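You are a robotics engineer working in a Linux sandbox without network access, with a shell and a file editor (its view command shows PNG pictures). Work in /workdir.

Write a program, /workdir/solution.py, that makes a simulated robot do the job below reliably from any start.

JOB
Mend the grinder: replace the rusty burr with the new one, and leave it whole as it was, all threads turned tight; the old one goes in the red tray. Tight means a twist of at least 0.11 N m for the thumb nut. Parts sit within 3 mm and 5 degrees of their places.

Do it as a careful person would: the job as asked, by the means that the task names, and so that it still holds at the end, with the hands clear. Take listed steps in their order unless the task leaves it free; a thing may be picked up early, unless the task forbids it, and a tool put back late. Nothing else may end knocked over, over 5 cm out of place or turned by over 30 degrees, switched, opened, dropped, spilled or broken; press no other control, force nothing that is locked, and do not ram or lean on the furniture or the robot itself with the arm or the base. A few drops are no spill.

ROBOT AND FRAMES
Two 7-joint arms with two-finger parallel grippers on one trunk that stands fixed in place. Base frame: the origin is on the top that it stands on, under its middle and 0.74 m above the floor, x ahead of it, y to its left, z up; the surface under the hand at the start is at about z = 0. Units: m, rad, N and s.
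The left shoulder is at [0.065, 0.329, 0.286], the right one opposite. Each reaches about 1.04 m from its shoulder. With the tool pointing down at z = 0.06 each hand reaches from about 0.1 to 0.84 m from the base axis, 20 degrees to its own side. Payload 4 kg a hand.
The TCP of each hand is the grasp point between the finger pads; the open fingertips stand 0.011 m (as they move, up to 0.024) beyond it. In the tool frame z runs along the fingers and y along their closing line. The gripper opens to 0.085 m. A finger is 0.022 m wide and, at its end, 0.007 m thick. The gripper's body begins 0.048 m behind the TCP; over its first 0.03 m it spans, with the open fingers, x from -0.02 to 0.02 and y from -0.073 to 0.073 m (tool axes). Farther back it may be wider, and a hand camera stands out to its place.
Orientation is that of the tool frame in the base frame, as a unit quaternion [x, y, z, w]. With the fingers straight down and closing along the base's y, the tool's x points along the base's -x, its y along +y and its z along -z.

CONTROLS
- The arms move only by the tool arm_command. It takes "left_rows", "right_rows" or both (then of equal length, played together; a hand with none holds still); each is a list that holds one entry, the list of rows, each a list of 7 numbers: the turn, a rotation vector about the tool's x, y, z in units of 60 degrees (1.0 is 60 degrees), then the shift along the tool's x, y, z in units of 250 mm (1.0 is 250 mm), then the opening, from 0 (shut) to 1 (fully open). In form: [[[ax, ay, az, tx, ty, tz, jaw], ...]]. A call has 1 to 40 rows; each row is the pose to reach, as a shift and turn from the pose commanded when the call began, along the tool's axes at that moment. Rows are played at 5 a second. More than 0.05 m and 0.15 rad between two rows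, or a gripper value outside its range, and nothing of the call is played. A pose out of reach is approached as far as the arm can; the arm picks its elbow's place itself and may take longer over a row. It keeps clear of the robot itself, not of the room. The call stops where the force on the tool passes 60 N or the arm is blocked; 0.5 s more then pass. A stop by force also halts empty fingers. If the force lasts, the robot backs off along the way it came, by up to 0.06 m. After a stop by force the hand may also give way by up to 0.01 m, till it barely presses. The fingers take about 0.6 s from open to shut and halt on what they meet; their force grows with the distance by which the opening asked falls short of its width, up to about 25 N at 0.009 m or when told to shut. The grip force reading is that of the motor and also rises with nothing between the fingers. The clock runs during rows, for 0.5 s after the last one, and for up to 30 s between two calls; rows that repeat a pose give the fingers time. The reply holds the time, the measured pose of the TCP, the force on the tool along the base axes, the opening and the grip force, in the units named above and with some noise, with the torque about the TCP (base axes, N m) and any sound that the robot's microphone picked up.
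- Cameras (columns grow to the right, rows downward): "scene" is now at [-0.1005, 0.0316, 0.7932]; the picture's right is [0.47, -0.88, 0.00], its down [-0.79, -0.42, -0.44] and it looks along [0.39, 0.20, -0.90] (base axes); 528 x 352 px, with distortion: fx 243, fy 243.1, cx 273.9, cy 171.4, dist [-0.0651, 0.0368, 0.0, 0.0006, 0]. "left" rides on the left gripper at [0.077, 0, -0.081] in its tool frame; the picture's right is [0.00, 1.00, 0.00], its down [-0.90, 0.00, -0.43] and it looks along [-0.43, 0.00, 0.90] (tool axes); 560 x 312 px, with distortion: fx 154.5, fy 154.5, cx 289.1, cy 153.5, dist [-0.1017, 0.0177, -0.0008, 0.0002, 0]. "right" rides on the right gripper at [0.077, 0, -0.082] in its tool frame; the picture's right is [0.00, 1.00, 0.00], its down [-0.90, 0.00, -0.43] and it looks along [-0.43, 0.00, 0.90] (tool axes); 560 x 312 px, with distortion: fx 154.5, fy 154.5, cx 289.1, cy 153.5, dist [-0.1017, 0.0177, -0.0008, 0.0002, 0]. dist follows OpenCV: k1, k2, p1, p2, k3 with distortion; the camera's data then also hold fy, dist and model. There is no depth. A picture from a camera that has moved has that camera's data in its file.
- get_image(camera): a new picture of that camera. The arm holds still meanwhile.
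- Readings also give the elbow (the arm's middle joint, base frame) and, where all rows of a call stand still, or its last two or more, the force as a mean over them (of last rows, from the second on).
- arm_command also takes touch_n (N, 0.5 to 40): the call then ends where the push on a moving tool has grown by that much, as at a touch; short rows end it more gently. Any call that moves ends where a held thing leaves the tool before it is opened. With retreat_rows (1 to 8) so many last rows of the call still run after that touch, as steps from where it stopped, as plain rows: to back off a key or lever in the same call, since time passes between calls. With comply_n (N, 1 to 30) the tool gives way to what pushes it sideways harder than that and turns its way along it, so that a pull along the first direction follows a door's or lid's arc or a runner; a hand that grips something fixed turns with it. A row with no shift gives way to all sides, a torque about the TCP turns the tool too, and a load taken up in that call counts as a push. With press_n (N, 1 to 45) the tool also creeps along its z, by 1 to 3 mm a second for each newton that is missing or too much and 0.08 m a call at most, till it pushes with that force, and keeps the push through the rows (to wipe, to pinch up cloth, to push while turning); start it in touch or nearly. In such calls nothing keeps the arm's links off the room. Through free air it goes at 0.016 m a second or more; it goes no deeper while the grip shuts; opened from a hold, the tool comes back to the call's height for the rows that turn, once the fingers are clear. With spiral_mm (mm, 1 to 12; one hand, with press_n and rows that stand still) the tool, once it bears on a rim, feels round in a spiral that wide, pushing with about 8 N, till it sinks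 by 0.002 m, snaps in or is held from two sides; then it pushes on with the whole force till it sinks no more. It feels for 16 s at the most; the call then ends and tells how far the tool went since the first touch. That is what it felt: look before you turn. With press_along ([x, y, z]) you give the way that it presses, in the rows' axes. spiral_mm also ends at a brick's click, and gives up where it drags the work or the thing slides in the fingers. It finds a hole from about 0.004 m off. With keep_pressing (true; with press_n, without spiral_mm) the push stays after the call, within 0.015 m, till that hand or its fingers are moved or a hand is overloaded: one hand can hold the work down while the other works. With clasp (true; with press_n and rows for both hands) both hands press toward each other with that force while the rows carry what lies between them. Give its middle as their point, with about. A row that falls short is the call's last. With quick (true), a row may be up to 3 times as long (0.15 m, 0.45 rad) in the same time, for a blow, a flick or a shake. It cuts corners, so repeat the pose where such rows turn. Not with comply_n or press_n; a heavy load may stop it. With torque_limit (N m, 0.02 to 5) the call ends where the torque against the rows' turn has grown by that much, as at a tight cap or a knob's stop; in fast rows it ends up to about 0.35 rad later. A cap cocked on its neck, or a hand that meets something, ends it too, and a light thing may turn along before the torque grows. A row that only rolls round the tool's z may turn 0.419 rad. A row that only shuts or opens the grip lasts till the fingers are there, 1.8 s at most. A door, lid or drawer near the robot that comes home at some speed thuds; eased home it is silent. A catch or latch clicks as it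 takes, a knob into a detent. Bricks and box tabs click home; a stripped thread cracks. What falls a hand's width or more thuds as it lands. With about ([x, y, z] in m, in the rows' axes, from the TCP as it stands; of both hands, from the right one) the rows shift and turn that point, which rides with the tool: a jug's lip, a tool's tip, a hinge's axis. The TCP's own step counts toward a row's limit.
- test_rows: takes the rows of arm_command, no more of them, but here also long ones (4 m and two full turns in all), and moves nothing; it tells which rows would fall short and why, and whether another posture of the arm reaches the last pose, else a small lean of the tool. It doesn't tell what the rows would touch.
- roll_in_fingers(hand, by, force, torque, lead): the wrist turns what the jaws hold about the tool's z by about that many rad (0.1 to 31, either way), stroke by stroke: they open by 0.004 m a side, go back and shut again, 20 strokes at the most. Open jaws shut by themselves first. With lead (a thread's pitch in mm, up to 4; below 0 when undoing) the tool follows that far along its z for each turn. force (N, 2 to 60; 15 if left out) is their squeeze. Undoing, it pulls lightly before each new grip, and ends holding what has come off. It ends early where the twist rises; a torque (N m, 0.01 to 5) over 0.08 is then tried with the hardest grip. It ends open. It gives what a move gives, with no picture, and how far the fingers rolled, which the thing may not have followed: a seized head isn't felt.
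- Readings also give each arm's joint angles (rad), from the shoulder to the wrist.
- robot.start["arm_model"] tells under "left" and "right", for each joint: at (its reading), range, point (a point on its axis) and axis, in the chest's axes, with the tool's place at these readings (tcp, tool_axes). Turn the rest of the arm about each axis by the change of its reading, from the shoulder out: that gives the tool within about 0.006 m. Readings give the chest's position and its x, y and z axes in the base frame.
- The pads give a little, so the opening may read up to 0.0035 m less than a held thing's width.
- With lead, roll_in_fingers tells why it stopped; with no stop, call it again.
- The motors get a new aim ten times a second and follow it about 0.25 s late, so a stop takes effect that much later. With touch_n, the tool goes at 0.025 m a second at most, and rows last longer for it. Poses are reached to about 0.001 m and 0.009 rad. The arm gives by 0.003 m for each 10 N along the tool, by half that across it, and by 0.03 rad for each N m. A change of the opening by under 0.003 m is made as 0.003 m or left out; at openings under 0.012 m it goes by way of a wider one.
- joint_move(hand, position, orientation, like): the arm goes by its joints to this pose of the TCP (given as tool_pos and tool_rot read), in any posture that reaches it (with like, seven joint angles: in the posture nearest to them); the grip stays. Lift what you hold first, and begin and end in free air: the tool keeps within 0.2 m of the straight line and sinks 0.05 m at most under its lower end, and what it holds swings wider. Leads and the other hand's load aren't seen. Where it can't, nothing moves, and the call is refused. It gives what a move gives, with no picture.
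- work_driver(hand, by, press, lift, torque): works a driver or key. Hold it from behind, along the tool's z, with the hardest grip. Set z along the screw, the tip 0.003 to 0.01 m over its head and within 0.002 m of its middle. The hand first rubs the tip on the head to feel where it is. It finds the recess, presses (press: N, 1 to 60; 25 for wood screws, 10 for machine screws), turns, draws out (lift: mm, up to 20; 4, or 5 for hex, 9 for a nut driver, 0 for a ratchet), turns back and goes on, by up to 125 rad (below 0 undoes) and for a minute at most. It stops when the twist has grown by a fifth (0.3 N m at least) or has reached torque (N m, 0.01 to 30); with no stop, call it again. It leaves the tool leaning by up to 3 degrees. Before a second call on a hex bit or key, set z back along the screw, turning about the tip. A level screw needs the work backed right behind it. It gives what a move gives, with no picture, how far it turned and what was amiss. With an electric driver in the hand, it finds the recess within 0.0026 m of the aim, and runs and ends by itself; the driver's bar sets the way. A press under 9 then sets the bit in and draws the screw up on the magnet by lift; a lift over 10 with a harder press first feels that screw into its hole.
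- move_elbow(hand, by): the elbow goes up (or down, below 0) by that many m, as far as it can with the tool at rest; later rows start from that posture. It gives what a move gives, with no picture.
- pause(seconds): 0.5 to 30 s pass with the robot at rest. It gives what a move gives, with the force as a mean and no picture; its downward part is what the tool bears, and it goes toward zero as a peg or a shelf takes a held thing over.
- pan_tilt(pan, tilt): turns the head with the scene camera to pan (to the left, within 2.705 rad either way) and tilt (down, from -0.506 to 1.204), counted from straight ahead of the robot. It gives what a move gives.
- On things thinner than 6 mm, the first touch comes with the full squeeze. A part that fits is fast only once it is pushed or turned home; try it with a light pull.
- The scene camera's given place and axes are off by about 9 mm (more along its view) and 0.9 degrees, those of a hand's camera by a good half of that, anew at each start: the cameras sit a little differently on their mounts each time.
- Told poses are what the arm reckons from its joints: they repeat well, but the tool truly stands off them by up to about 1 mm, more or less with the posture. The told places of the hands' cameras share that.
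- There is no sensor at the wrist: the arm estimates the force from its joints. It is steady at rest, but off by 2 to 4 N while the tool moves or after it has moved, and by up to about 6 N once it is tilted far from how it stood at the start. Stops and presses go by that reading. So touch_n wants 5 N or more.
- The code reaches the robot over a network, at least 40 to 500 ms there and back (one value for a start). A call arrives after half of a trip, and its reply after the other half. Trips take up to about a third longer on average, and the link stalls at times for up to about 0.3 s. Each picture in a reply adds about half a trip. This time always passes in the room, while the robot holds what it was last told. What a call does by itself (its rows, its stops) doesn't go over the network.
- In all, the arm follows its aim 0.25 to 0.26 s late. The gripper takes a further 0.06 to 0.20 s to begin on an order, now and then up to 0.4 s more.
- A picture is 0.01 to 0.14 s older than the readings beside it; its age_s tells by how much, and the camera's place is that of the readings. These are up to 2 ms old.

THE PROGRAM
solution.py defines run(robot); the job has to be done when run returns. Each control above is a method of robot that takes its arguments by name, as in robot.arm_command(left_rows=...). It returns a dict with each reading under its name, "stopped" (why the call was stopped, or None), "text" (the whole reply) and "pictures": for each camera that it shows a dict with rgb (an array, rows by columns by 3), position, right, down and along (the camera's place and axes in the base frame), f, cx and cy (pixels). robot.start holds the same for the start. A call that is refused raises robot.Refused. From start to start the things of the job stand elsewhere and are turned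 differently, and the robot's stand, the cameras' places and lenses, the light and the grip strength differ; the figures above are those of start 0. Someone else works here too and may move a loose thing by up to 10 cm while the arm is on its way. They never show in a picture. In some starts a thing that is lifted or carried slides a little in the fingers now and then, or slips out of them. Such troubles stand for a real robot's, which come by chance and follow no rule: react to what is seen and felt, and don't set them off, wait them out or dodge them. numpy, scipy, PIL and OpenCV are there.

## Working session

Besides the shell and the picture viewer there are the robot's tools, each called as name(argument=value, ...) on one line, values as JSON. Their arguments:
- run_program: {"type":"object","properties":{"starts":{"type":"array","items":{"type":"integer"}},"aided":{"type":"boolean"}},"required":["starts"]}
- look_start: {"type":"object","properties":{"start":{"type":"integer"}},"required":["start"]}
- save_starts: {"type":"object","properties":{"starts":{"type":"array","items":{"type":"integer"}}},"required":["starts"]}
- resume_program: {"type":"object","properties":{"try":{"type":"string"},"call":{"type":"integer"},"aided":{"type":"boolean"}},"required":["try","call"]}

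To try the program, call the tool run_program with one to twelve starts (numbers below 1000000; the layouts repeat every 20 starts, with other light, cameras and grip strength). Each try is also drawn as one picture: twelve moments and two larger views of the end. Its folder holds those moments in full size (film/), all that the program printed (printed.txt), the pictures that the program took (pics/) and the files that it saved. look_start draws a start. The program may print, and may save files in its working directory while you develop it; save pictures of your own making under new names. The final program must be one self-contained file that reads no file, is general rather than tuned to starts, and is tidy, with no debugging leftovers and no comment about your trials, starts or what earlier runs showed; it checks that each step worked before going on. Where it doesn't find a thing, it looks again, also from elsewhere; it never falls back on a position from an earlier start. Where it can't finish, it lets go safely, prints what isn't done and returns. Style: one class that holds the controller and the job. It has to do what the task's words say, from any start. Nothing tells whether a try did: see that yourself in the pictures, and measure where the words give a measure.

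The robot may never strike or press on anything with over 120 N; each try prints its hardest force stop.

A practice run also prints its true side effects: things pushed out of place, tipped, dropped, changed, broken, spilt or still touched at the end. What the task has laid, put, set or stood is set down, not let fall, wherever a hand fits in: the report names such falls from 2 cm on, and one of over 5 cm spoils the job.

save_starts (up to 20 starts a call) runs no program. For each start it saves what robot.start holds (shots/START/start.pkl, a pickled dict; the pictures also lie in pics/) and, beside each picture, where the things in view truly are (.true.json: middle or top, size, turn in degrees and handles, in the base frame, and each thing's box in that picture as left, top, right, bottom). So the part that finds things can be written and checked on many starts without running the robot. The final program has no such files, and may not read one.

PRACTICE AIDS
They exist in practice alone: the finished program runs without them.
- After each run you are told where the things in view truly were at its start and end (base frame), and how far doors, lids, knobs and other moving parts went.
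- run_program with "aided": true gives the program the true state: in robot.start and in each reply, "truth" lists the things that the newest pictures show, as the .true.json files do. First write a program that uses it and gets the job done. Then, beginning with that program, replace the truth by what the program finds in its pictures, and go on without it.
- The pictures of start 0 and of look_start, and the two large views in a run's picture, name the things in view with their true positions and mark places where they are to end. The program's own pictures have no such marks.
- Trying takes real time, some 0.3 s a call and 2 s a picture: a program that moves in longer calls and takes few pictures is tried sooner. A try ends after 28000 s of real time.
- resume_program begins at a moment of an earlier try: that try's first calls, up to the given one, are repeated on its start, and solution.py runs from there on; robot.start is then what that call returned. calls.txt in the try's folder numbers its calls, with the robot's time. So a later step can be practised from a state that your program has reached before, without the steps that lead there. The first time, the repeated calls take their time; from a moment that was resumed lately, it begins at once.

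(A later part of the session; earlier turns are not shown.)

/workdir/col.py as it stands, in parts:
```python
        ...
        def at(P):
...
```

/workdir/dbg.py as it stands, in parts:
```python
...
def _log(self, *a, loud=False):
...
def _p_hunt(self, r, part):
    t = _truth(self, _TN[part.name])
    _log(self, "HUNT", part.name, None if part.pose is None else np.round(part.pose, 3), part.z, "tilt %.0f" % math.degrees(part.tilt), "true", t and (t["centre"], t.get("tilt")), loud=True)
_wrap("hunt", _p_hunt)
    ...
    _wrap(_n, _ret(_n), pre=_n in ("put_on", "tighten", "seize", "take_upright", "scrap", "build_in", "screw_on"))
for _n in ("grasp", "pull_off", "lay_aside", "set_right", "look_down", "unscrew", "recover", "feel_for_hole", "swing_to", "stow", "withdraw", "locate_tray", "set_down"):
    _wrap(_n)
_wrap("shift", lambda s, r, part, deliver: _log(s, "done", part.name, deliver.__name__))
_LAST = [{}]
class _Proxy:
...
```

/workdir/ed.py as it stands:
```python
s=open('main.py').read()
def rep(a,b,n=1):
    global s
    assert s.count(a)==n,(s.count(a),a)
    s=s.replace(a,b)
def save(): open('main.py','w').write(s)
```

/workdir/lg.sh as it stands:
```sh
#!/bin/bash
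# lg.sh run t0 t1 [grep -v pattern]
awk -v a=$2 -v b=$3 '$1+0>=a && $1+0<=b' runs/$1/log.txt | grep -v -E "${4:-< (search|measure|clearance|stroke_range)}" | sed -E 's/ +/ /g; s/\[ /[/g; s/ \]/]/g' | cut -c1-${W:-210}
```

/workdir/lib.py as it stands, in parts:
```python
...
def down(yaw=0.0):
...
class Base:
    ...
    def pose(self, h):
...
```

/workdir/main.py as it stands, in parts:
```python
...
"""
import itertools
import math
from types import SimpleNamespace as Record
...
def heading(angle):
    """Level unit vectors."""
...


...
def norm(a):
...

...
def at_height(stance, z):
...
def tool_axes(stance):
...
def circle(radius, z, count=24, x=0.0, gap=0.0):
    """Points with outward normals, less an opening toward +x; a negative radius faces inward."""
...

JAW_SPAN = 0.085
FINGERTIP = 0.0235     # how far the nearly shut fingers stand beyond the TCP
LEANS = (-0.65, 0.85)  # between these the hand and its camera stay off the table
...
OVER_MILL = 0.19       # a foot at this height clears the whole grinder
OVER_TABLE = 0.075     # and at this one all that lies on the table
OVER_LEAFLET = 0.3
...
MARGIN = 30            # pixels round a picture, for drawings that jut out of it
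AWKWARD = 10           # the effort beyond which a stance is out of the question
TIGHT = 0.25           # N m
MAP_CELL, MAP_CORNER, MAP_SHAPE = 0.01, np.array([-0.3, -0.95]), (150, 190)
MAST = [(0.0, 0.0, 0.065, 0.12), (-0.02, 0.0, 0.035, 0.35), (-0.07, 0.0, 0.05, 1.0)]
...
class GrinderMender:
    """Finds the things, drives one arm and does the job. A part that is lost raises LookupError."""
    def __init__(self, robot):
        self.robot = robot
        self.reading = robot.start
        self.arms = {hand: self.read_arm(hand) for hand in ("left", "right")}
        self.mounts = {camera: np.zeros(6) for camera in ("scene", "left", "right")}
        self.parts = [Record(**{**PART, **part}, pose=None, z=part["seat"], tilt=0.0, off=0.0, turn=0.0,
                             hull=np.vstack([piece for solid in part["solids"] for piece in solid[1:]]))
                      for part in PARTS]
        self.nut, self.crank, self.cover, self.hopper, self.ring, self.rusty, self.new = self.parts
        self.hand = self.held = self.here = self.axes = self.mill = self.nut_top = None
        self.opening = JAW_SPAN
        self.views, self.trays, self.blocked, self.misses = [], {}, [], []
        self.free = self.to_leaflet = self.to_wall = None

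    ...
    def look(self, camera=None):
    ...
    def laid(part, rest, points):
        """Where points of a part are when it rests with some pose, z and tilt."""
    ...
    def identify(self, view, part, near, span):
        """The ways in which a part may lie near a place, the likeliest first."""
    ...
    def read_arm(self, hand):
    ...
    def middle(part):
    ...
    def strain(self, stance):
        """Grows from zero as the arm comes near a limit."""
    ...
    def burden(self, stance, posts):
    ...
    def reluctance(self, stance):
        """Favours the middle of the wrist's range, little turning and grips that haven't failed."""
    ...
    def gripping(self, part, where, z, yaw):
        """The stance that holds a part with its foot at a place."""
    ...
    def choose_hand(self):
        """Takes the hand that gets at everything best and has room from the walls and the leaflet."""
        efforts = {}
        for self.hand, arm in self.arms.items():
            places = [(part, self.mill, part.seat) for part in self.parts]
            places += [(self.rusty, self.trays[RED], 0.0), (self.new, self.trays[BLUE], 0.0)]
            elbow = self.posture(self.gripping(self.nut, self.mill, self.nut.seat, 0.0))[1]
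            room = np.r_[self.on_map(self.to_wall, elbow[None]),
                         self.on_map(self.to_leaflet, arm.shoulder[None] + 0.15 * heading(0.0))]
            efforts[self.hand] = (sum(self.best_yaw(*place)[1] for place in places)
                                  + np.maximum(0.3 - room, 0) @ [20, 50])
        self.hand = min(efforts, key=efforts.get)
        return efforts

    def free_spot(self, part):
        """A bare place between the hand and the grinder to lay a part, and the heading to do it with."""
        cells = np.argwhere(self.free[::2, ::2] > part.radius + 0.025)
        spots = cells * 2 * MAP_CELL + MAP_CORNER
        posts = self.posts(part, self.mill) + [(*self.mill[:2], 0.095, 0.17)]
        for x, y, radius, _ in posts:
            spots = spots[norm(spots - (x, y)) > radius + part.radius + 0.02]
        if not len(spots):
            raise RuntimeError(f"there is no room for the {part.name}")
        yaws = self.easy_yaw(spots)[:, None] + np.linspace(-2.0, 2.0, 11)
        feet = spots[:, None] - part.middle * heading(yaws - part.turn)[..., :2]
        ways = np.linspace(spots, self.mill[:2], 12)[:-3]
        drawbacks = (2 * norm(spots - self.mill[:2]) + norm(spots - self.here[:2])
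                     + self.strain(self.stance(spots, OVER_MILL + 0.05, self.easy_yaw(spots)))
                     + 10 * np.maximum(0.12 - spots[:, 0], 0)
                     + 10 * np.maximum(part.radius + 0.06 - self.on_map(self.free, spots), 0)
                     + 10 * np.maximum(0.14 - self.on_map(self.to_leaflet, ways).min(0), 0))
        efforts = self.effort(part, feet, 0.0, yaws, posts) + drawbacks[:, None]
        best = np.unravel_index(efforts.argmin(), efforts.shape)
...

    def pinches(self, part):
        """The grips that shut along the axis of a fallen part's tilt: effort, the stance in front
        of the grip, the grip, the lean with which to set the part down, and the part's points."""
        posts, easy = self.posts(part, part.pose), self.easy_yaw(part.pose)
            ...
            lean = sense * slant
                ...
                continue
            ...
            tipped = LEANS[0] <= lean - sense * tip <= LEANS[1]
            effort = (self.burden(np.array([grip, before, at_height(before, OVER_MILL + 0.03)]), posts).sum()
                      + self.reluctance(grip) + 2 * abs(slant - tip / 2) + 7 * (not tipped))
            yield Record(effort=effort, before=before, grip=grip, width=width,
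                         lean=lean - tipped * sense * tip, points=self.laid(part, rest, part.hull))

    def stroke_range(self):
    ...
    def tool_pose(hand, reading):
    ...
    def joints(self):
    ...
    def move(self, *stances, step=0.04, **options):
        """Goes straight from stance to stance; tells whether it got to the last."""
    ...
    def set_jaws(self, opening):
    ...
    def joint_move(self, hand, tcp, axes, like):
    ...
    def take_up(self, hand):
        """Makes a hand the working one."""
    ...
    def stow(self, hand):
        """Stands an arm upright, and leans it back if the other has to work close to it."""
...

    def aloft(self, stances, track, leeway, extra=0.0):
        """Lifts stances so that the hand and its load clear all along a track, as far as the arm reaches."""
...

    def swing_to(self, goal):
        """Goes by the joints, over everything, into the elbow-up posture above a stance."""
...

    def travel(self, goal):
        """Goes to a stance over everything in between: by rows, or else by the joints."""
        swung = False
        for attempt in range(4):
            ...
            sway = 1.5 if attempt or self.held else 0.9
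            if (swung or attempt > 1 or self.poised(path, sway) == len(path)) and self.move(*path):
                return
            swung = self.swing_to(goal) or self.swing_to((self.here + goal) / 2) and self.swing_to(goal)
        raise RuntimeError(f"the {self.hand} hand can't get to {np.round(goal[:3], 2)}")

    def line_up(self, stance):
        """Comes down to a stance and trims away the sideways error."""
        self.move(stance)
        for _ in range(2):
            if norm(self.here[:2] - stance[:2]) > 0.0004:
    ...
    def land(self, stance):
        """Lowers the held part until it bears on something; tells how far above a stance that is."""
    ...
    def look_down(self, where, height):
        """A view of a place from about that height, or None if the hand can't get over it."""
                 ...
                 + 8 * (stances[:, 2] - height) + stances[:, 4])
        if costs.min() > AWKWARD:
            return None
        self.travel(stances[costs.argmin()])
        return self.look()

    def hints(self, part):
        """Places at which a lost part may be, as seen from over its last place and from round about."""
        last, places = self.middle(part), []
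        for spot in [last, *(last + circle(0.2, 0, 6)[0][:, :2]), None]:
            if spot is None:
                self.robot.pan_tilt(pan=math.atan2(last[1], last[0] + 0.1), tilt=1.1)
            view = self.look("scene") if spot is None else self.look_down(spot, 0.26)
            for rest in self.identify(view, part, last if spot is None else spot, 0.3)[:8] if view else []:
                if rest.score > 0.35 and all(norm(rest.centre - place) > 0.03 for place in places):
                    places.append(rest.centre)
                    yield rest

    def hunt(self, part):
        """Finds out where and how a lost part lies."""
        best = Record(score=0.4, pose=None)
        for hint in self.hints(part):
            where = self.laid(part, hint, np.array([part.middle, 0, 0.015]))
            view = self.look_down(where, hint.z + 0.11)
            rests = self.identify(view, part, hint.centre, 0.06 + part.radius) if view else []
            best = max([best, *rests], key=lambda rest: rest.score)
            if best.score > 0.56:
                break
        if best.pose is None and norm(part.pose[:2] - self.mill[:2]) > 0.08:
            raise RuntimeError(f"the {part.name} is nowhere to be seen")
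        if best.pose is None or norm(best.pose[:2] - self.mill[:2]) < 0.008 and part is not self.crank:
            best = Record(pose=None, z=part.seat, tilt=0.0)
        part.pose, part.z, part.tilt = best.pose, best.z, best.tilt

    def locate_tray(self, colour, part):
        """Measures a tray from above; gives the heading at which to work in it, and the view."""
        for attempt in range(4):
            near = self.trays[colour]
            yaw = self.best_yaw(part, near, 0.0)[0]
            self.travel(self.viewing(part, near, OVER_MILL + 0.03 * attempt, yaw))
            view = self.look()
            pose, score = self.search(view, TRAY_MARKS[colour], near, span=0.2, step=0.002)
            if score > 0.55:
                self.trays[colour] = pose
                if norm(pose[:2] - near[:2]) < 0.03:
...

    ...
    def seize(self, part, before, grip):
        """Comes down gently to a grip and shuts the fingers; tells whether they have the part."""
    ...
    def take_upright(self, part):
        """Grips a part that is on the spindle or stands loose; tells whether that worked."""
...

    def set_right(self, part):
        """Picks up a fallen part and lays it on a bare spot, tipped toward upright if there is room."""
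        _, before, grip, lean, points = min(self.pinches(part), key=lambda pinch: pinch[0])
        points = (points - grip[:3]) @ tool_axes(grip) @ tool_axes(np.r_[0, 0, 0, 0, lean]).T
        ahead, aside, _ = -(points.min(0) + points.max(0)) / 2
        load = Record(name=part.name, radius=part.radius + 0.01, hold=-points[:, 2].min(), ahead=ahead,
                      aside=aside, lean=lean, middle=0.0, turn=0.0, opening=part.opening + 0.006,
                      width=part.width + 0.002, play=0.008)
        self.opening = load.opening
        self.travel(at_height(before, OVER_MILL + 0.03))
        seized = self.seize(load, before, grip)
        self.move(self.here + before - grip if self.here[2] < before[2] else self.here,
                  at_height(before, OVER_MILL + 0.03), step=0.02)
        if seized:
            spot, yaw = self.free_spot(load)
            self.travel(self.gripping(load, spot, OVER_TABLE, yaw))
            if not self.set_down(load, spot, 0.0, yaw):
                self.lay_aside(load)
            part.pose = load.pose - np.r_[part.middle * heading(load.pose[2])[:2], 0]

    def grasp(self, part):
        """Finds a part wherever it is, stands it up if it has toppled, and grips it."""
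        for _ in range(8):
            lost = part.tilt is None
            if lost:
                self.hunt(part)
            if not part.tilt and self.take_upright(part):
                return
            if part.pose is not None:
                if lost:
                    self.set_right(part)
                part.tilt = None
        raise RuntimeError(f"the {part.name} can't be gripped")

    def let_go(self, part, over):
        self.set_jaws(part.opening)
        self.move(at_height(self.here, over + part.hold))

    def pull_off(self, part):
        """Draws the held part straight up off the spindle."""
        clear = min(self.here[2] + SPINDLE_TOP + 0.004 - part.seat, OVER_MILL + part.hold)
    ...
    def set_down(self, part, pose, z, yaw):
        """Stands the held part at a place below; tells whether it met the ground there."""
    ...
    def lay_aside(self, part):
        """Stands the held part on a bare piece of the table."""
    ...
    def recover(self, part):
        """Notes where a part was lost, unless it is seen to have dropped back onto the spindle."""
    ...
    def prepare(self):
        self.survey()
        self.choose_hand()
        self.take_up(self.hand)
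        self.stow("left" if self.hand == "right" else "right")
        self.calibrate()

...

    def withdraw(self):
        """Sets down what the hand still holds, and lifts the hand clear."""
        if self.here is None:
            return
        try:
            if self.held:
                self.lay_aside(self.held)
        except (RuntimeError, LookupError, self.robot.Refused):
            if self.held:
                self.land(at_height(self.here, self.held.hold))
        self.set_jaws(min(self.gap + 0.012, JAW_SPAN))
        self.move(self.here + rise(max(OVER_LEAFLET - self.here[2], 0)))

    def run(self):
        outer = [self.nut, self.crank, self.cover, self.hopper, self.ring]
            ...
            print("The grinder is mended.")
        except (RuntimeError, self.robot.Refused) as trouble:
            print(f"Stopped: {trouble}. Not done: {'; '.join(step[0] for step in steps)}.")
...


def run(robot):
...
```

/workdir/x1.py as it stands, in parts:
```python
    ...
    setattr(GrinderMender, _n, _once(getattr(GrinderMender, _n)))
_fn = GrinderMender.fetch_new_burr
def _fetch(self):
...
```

```bash
cd /workdir; cat > ed6.py <<'E'
from ed import *
a=s.index('    def hints(self, part):'); b=s.index('    def locate_tray(self, colour, part):')
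rep(s[a:b],'''    def hints(self, part):
        """Rests that a lost part seems to have from over its last place and from round about,
        the doubtful ones last."""
        last, doubtful = self.middle(part), []
        for spot in [last, *(last + circle(0.2, 0, 6)[0][:, :2]), None]:
            if spot is None:
                self.robot.pan_tilt(pan=math.atan2(last[1], last[0] + 0.1), tilt=1.1)
            view = self.look("scene") if spot is None else self.look_down(spot, 0.26)
            rests = self.identify(view, part, last if spot is None else spot, 0.3) if view else []
            yield from (rest for rest in rests if rest.score > LIKELY)
            doubtful += [rest for rest in rests if 0.35 < rest.score <= LIKELY]
        yield from sorted(doubtful, key=lambda rest: -rest.score)[:20]

    def hunt(self, part):
        """Finds out where and how a lost part lies. What shows at one place from far and near counts most."""
        places, found = [], []
        for hint in self.hints(part):
            if any(norm(hint.centre - place) < 0.03 for place in places):
                continue
            places.append(hint.centre)
            view = self.look_down(self.laid(part, hint, np.array([part.middle, 0, 0.015])), hint.z + 0.11)
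            for rest in self.identify(view, part, hint.centre, 0.06 + part.radius) if view else [hint]:
                if view and norm(rest.centre - hint.centre) < 0.015:
                    rest.score += 0.4 * (hint.score - 0.35)
                else:
                    rest.score *= 0.9
                found += [rest] * int(rest.score > 0.4)
            if any(rest.score > LIKELY for rest in found):
                break
        if not found and norm(part.pose[:2] - self.mill[:2]) > 0.08:
            raise RuntimeError(f"the {part.name} is nowhere to be seen")
        best = max(found, default=None, key=lambda rest: rest.score - 0.05 * sum(
            norm(rest.centre - miss[:3]) < 0.07 for miss in self.misses))
        if best is None or norm(best.pose[:2] - self.mill[:2]) < 0.008 and part is not self.crank:
            best = Record(pose=None, z=part.seat, tilt=0.0)
        part.pose, part.z, part.tilt = best.pose, best.z, best.tilt

''')
rep('''        if costs.min() > AWKWARD:
            return None
        self.travel(stances[costs.argmin()])
        return self.look()
''','''        return self.look() if costs.min() < AWKWARD and self.reach(stances[costs.argmin()]) else None
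''')
rep('''    def travel(self, goal):
        """Goes to a stance over everything in between: by rows, or else by the joints."""
''','''    def reach(self, goal):
        """Goes to a stance over everything in between, by rows or else by the joints, if it can."""
''')
rep('''and self.move(*path):
                return
            swung = self.swing_to(goal) or self.swing_to((self.here + goal) / 2) and self.swing_to(goal)
        raise RuntimeError(f"the {self.hand} hand can't get to {np.round(goal[:3], 2)}")
''','''and self.move(*path):
                return True
            swung = self.swing_to(goal) or self.swing_to((self.here + goal) / 2) and self.swing_to(goal)
        return False

    def travel(self, goal):
        if not self.reach(goal):
            raise RuntimeError(f"the {self.hand} hand can't get to {np.round(goal[:3], 2)}")
''')
rep('''AWKWARD = 10           # the effort beyond which a stance is out of the question
''','''AWKWARD = 10           # the effort beyond which a stance is out of the question
LIKELY = 0.52          # the score beyond which a patch is taken for a part
''')
a=s.index('    def set_right(self, part):'); b=s.index('    def let_go(self, part, over):')
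rep(s[a:b],'''    def set_right(self, part):
        """Picks up a fallen part and lays it on a bare spot, tipped toward upright if there is room.
        Tells whether the fingers got it."""
        pinch = min(self.pinches(part), key=lambda pinch: pinch.effort)
        if pinch.effort > 4 * AWKWARD:
            raise RuntimeError(f"the {part.name} lies out of reach")
        before, grip = pinch.before, pinch.grip
        points = (pinch.points - grip[:3]) @ tool_axes(grip) @ tool_axes(np.r_[0, 0, 0, 0, pinch.lean]).T
        ahead, aside, _ = -(points.min(0) + points.max(0)) / 2
        load = Record(name=part.name, radius=part.radius + 0.01, hold=-points[:, 2].min(), ahead=ahead,
                      aside=aside, lean=pinch.lean, middle=0.0, turn=0.0, opening=pinch.width + 0.02,
                      width=pinch.width + 0.002, play=0.008)
        self.opening = load.opening
        self.travel(at_height(before, OVER_MILL + 0.03))
        seized = self.seize(load, before, grip)
        self.move(self.here + before - grip if self.here[2] < before[2] else self.here,
                  at_height(before, OVER_MILL + 0.03), step=0.02)
        if seized:
            spot, yaw = self.free_spot(load)
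            self.travel(self.gripping(load, spot, OVER_TABLE, yaw))
            if not self.set_down(load, spot, 0.0, yaw):
                self.lay_aside(load)
            part.pose = load.pose - np.r_[part.middle * heading(load.pose[2])[:2], 0]
        return seized

    def fetch_across(self, part):
        """Has the other hand bring back a part that the working one can't find or get at."""
        self.change_hands()
        try:
            for _ in range(4):
                self.hunt(part)
                if part.pose is None or self.set_right(part):
                    break
        except LookupError:
            self.recover(part)
        self.change_hands()

    def grasp(self, part):
        """Finds a part wherever it is, stands it up if it has toppled, and grips it."""
        helps = 2
        for _ in range(10):
            try:
                lost = part.tilt is None
                if lost:
                    self.hunt(part)
                if not part.tilt and self.take_upright(part):
                    return
                if lost and part.pose is not None:
                    self.set_right(part)
            except RuntimeError:
                if part.pose is None or self.held or not helps:
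                    raise
                helps -= 1
                self.fetch_across(part)
            if part.pose is not None:
                part.tilt = None
        raise RuntimeError(f"the {part.name} can't be gripped")

''')
rep('''    def aloft(self, stances, track, leeway, extra=0.0):''','''    def change_hands(self):
        """Stows the working arm and brings the other back to where it stood at the start."""
        hand, start = OTHER[self.hand], self.robot.start
        self.move(at_height(self.here, max(self.here[2], OVER_LEAFLET)))
        self.stow(self.hand)
        self.joint_move(hand, *self.tool_pose(hand, start), start[f"{hand}_joint angles"])
        self.take_up(hand)

    def aloft(self, stances, track, leeway, extra=0.0):''')
rep('''        self.choose_hand()
        self.take_up(self.hand)
        self.stow("left" if self.hand == "right" else "right")
''','''        self.take_up(self.choose_hand())
        self.shoulder = self.arms[self.hand].shoulder
        self.stow(OTHER[self.hand])
''')
rep('''        """Takes the hand that gets''','''        """The hand that gets''')
rep('''        self.hand = min(efforts, key=efforts.get)
        return efforts
''','''        return min(efforts, key=efforts.get)
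''')
rep('''self.hand = self.held = self.here = self.axes = self.mill = self.nut_top = None''','''self.hand = self.shoulder = self.held = self.here = self.axes = self.mill = self.nut_top = None''')
rep('''                     + 10 * np.maximum(0.12 - spots[:, 0], 0)
''','''                     + 10 * np.maximum(0.12 - spots[:, 0], 0)
                     + 20 * np.maximum(norm(spots - self.shoulder[:2]) - 0.62, 0)
''')
rep('''JAW_SPAN = 0.085
''','''OTHER = {"left": "right", "right": "left"}
JAW_SPAN = 0.085
''')
rep('''        self.arms = {hand: self.read_arm(hand) for hand in ("left", "right")}''','''        self.arms = {hand: self.read_arm(hand) for hand in OTHER}''')
save()
E
python3 ed6.py; python3 -c "import main"; cat t2b.py | head -30; W=170 ./lg.sh 022_start12 150 2000 | grep -E "HUNT|IDENT|set_right|unpoised|swing" | head -20
```

```text
import pickle,sys,time
from main import *
from col import truth
from multiprocessing import Pool
np.set_printoptions(precision=2,suppress=True,linewidth=200); cv2.setNumThreads(1)
def job(s):
    st=pickle.load(open(f'shots/{s}/start.pkl','rb')); T=truth(s); rng=np.random.default_rng(s)
    m=GrinderMender(Record(start=st)); m.survey(); m.mill[2]=math.radians(T['coffee grinder']['yaw'])
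    e=m.choose_hand(); m.here=np.r_[m.mill[:2],0.2,m.easy_yaw(m.mill),0]; out=[]; pl=[]; pk=[]
    for part in m.parts[:6]:
        y,c=m.best_yaw(part,m.mill,part.seat); m.held=part
        if len(part.tilts)>1 and part is not m.ring:
            for lean in (0.61,-0.61):
                load=Record(name=part.name,radius=part.radius+0.01,hold=0.03,ahead=0.014,aside=0.04*(part.radius>0.04),lean=lean,middle=0,turn=0,off=0)
                sp,yaw=m.free_spot(load); g=m.gripping(load,sp,0,yaw)
                pl.append('%.1f/%.1f'%(yaw-m.easy_yaw(sp),m.burden(g,m.posts())))
            for k in range(6):
                part.pose=np.r_[m.mill[:2]+rng.uniform(0.1,0.2)*heading(rng.uniform(0,7))[:2],rng.uniform(0,7)]; part.z=0; part.tilt=math.radians(part.tilts[1])
                if m.on_map(m.free,part.pose[None])[0]>0.01:
                    b=min(m.pinches(part),key=lambda p:p[0]); pk.append((b[0],b[3]!=b[2][4]))
            part.pose=None; part.tilt=0.0
        if part is m.rusty: break
        sp,yaw=m.free_spot(part); c2=m.effort(part,sp,0.0,np.array([yaw]),m.posts(part,sp))[0]; part.pose=sp; part.z=0; m.held=None
        out.append('%.0f/%.0f'%(c,c2))
    pk=np.array(pk)
    return '%2d %s L%.0f R%.0f sh%s | %s | red %.0f blue %.0f | stroke %s | place %s | pick med %.0f max %.0f tip %.0f%%'%(s,m.hand[0],e['left'],e['right'],m.on_map(m.to_leaflet,np.array([a.shoulder for a in m.arms.values()])),' '.join(out),m.best_yaw(m.rusty,m.trays[RED],0)[1],m.best_yaw(m.new,m.trays[BLUE],0)[1],m.stroke_range()-m.easy_yaw(m.mill),' '.join(pl),np.median(pk[:,0]),pk[:,0].max(),100*pk[:,1].mean())
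if __name__=='__main__':
    with Pool(2) as p: print('\n'.join(p.map(job,range(20),1)))
 167.2 unpoised at 0 of 8 [0.3725 -0.0624 0.217 5.8683 0.] 0.9
 167.2 > swing_to ([0.2413 0.0234 0.157 5.6336 0.]) 
 176.4 IDENT thumb nut near [0.242 0.023] 0.85 [0.332 0.065 0.] z0.000 t180 ; 0.81 [0.337 0.072 5.76] z0.000 t90 ; 0.32 [0.319 -0.048 3.875] z0.000 t90 TRUE ([0.332, 0.06
 181.8 IDENT thumb nut near [0.332 0.065 0.014] 0.89 [0.332 0.064 0.] z0.000 t180 ; 0.66 [0.342 0.06 4.346] z0.000 t90 TRUE ([0.332, 0.065, 0.01], 180, 117.0, [0.0, 0.019
 181.8 HUNT thumb nut [0.332 0.064 0.] 0.0 tilt 180 true ([0.332, 0.065, 0.01], 180)
 181.8 > set_right (thumb nut) 
 215.9 IDENT thumb nut near [0.38 0.35] 0.59 [0.381 0.351 0.] z0.000 t0 ; 0.57 [0.382 0.359 6.231] z0.000 t90 TRUE ([0.382, 0.351, 0.014], 90, -153.0, [-0.004, 0.031])
 219.9 IDENT thumb nut near [0.381 0.351 0.014] 0.79 [0.386 0.341 3.613] z0.000 t90 ; 0.66 [0.383 0.349 0.] z0.000 t0 TRUE ([0.382, 0.351, 0.014], 90, -153.0, [-0.004, 0.
 219.9 HUNT thumb nut [0.386 0.341 3.613] 0.0 tilt 90 true ([0.382, 0.351, 0.014], 90)
 219.9 > set_right (thumb nut) 
 243.6 IDENT thumb nut near [0.292 0.226] TRUE ([0.391, 0.516, 0.014], 90, -114.0, [-0.005, 0.033])
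 246.7 IDENT thumb nut near [0.466 0.326] 0.55 [0.381 0.518 1.518] z0.000 t90 ; 0.53 [0.389 0.519 0.] z0.000 t0 TRUE ([0.391, 0.516, 0.014], 90, -114.0, [-0.005, 0.033])
 250.4 IDENT thumb nut near [0.394 0.518 0.013] 0.53 [0.402 0.516 4.608] z0.000 t90 ; 0.47 [0.392 0.517 0.] z0.000 t0 TRUE ([0.391, 0.516, 0.014], 90, -114.0, [-0.005, 0.
 254.6 IDENT thumb nut near [0.292 0.426] 0.51 [0.384 0.52 1.152] z0.000 t90 ; 0.43 [0.393 0.514 0.] z0.000 t0 TRUE ([0.391, 0.516, 0.014], 90, -114.0, [-0.005, 0.033])
 257.6 IDENT thumb nut near [0.119 0.326] 0.52 [0.385 0.522 0.995] z0.000 t90 ; 0.44 [0.394 0.517 0.] z0.000 t0 TRUE ([0.391, 0.516, 0.014], 90, -114.0, [-0.005, 0.033])
 260.1 IDENT thumb nut near [0.119 0.127] TRUE ([0.391, 0.516, 0.014], 90, -114.0, [-0.005, 0.033])
 262.8 IDENT thumb nut near [0.292 0.026] 0.31 [0.317 -0.041 4.555] z0.000 t90 ; 0.31 [0.314 -0.049 1.257] z0.062 t90 ; 0.25 [0.305 -0.039 0.] z0.000 t0 TRUE ([0.391, 0.5
 265.9 IDENT thumb nut near [0.466 0.126] 0.21 [0.589 -0.132 2.147] z0.000 t90 ; 0.16 [0.599 -0.13 0.] z0.000 t0 TRUE ([0.391, 0.516, 0.014], 90, -114.0, [-0.005, 0.033])
 265.9 IDENT thumb nut near [0.292 0.226] 0.34 [0.307 -0.032 0.785] z0.000 t90 ; 0.26 [0.317 -0.042 0.] z0.000 t0 ; 0.22 [0.304 -0.053 1.571] z0.062 t90 TRUE ([0.391, 0.5
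 265.9 HUNT thumb nut [0.402 0.516 4.608] 0.0 tilt 90 true ([0.391, 0.516, 0.014], 90)
```

```bash
cd /workdir; cat > ed7.py <<'E'
from ed import *
rep('''            effort = (self.burden(np.array([grip, before, at_height(before, OVER_MILL + 0.03)]), posts).sum()
                      + self.reluctance(grip) + 2 * abs(slant - tip / 2) + 7 * (not tipped))
            yield Record(effort=effort, before=before, grip=grip, width=width,
                         lean=lean - tipped * sense * tip, points=self.laid(part, rest, part.hull))
''','''            stances = np.array([grip, before, at_height(before, OVER_MILL + 0.03)])
            effort = (self.burden(stances, posts).sum() + self.reluctance(grip)
                      + 2 * abs(slant - tip / 2) + 7 * (not tipped))
            if self.strain(stances).max() < 6 and effort < 4 * AWKWARD:
                yield Record(effort=effort, before=before, grip=grip, width=width,
                             lean=lean - tipped * sense * tip, points=self.laid(part, rest, part.hull))
''')
rep('''        pinch = min(self.pinches(part), key=lambda pinch: pinch.effort)
        if pinch.effort > 4 * AWKWARD:
''','''        pinch = min(self.pinches(part), key=lambda pinch: pinch.effort, default=None)
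        if pinch is None:
''')
rep('''        """The grips that shut along the axis of a fallen part's tilt: effort, the stance in front
        of the grip, the grip, the lean with which to set the part down, and the part's points."""''','''        """The grips within reach that shut along the axis of a fallen part's tilt, each with the
        stance in front of it and the lean with which to set the part down."""''')
a=s.index('    def withdraw(self):'); b=s.index('    def run(self):')
rep(s[a:b],'''    def withdraw(self):
        """Sets down what the hand still holds, and lifts the hand clear."""
        for set_down in (self.lay_aside, lambda part: self.land(at_height(self.here, part.hold))):
            with contextlib.suppress(RuntimeError, LookupError, self.robot.Refused):
                if self.held:
                    set_down(self.held)
        if self.here is not None:
            self.set_jaws(min(self.gap + 0.012, JAW_SPAN))
            self.move(at_height(self.here, max(self.here[2], OVER_LEAFLET)))

''')
rep('''import itertools
''','''import contextlib
import itertools
''')
rep('''        except (RuntimeError, self.robot.Refused) as trouble:''','''        except Exception as trouble:''')
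save()
E
python3 ed7.py; python3 -c "import main"; grep -n "dropped" runs/023_start*/log.txt | head -0; for s in 1 4 12 5 8; do echo == $s; grep -E "> recover|HUNT|done " runs/023_start$s/log.txt | sed -E 's/ +/ /g' | cut -c1-110 | head -24 | grep -A2 -E "recover \((hopper|crank)" | grep -v '^--' ; done
```

```text
== 1
 218.2 > recover (crank) 
 312.9 HUNT crank [ 0.611 -0.081 3.194] 0.0 tilt 0 true ([0.567, -0.084, 0.017], 0)
 365.5 done crank lay_aside
 435.4 > recover (hopper) 
 475.9 HUNT hopper [0.226 0.186 4.765] 0.0 tilt 68 true ([0.199, 0.184, 0.023], 180)
 562.9 HUNT hopper [0.215 0.166 3.927] 0.0 tilt 68 true ([0.198, 0.184, 0.023], 180)
== 4
 238.9 > recover (crank) 
 347.5 HUNT crank [0.5 0.006 3.613] 0.0 tilt -74 true ([0.471, -0.027, 0.014], 74)
 426.9 HUNT crank [ 0.385 -0.183 2.147] 0.0 tilt 0 true ([0.361, -0.148, 0.017], 0)
 526.5 > recover (hopper) 
 594.6 HUNT hopper [ 0.412 -0.162 0.262] 0.0 tilt 68 true ([0.418, -0.178, 0.023], 180)
 676.4 HUNT hopper [ 0.417 -0.203 2.618] 0.0 tilt 68 true ([0.418, -0.178, 0.023], 180)
== 12
 259.1 > recover (crank) 
 295.9 HUNT crank [0.437 0.315 4.555] 0.0 tilt 0 true ([0.43, 0.273, 0.017], 0)
 354.6 HUNT crank [0.412 0.233 4.922] 0.0 tilt 0 true ([0.421, 0.19, 0.017], 0)
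 447.1 > recover (hopper) 
== 5
 336.8 > recover (crank) 
 555.0 HUNT crank [0.315 0.012 2.356] 0.0 tilt 0 true ([0.266, 0.23, 0.011], 170)
== 8
 395.1 > recover (crank) 
 425.4 HUNT crank [0.218 0.075 4.608] 0.0 tilt 0 true ([0.212, 0.032, 0.017], 0)
 454.5 done crank lay_aside
 529.6 > recover (hopper) 
 539.9 HUNT hopper [0.109 0.028 4.765] 0.0 tilt 68 true ([0.085, 0.025, 0.036], 67)
 563.8 HUNT hopper [0.114 0.001 5.027] 0.0 tilt 68 true ([0.091, -0.007, 0.036], 67)
```

```bash
cd /workdir; python3 - <<'E'
s=open('dbg.py').read()
s=s.replace('"stow", "withdraw",','"stow", "change_hands", "fetch_across", "withdraw",')
s=s.replace('''_LAST = [{}]''','''_pin = GrinderMender.pinches
def _pinches(self, part):
    r = sorted(_pin(self, part), key=lambda p: p.effort)
    _log(self, "  PINCH", len(r), *["%.1f %s lean %.2f w %.3f" % (p.effort, p.grip, p.lean, p.width) for p in r[:1]])
    return r
GrinderMender.pinches = _pinches
_LAST = [{}]''')
s=s.replace('''    _log(self, "HUNT", part.name, None if part.pose is None else np.round(part.pose, 3), part.z, "tilt %.0f" % math.degrees(part.tilt), "true", t and (t["centre"], t.get("tilt")), loud=True)''','''    ok = t and part.pose is not None and norm(self.laid(part, part, np.array([part.middle, 0, np.ptp(part.hull[:, 2]) / 2]))[:2] - t["centre"][:2]) < 0.008 and abs(abs(math.degrees(part.tilt)) - t.get("tilt", 0)) < 20
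    _log(self, "HUNT", part.name, None if part.pose is None else np.round(part.pose, 3), part.z, "tilt %.0f" % math.degrees(part.tilt), "true", t and (t["centre"], t.get("tilt")), loud=not ok)''')
open('dbg.py','w').write(s)
s=open('x1.py').read()
s=s[:s.index('_fn = GrinderMender.fetch_new_burr')]
s+='''_tu = GrinderMender.take_upright
_FORCED = []
def _take(self, part):
    if part is self.cover and part.pose is not None and not _FORCED and norm(part.pose[:2] - self.arms[OTHER[self.hand]].shoulder[:2]) < 0.6:
        _FORCED.append(1); _log(self, "forced across", loud=True)
        raise RuntimeError("forced")
    return _tu(self, part)
GrinderMender.take_upright = _take
'''
open('x1.py','w').write(s)
E
cat main.py dbg.py x1.py > solution.py; python3 -c "import solution"; rm -f log.txt
```

```text
(no output)
```

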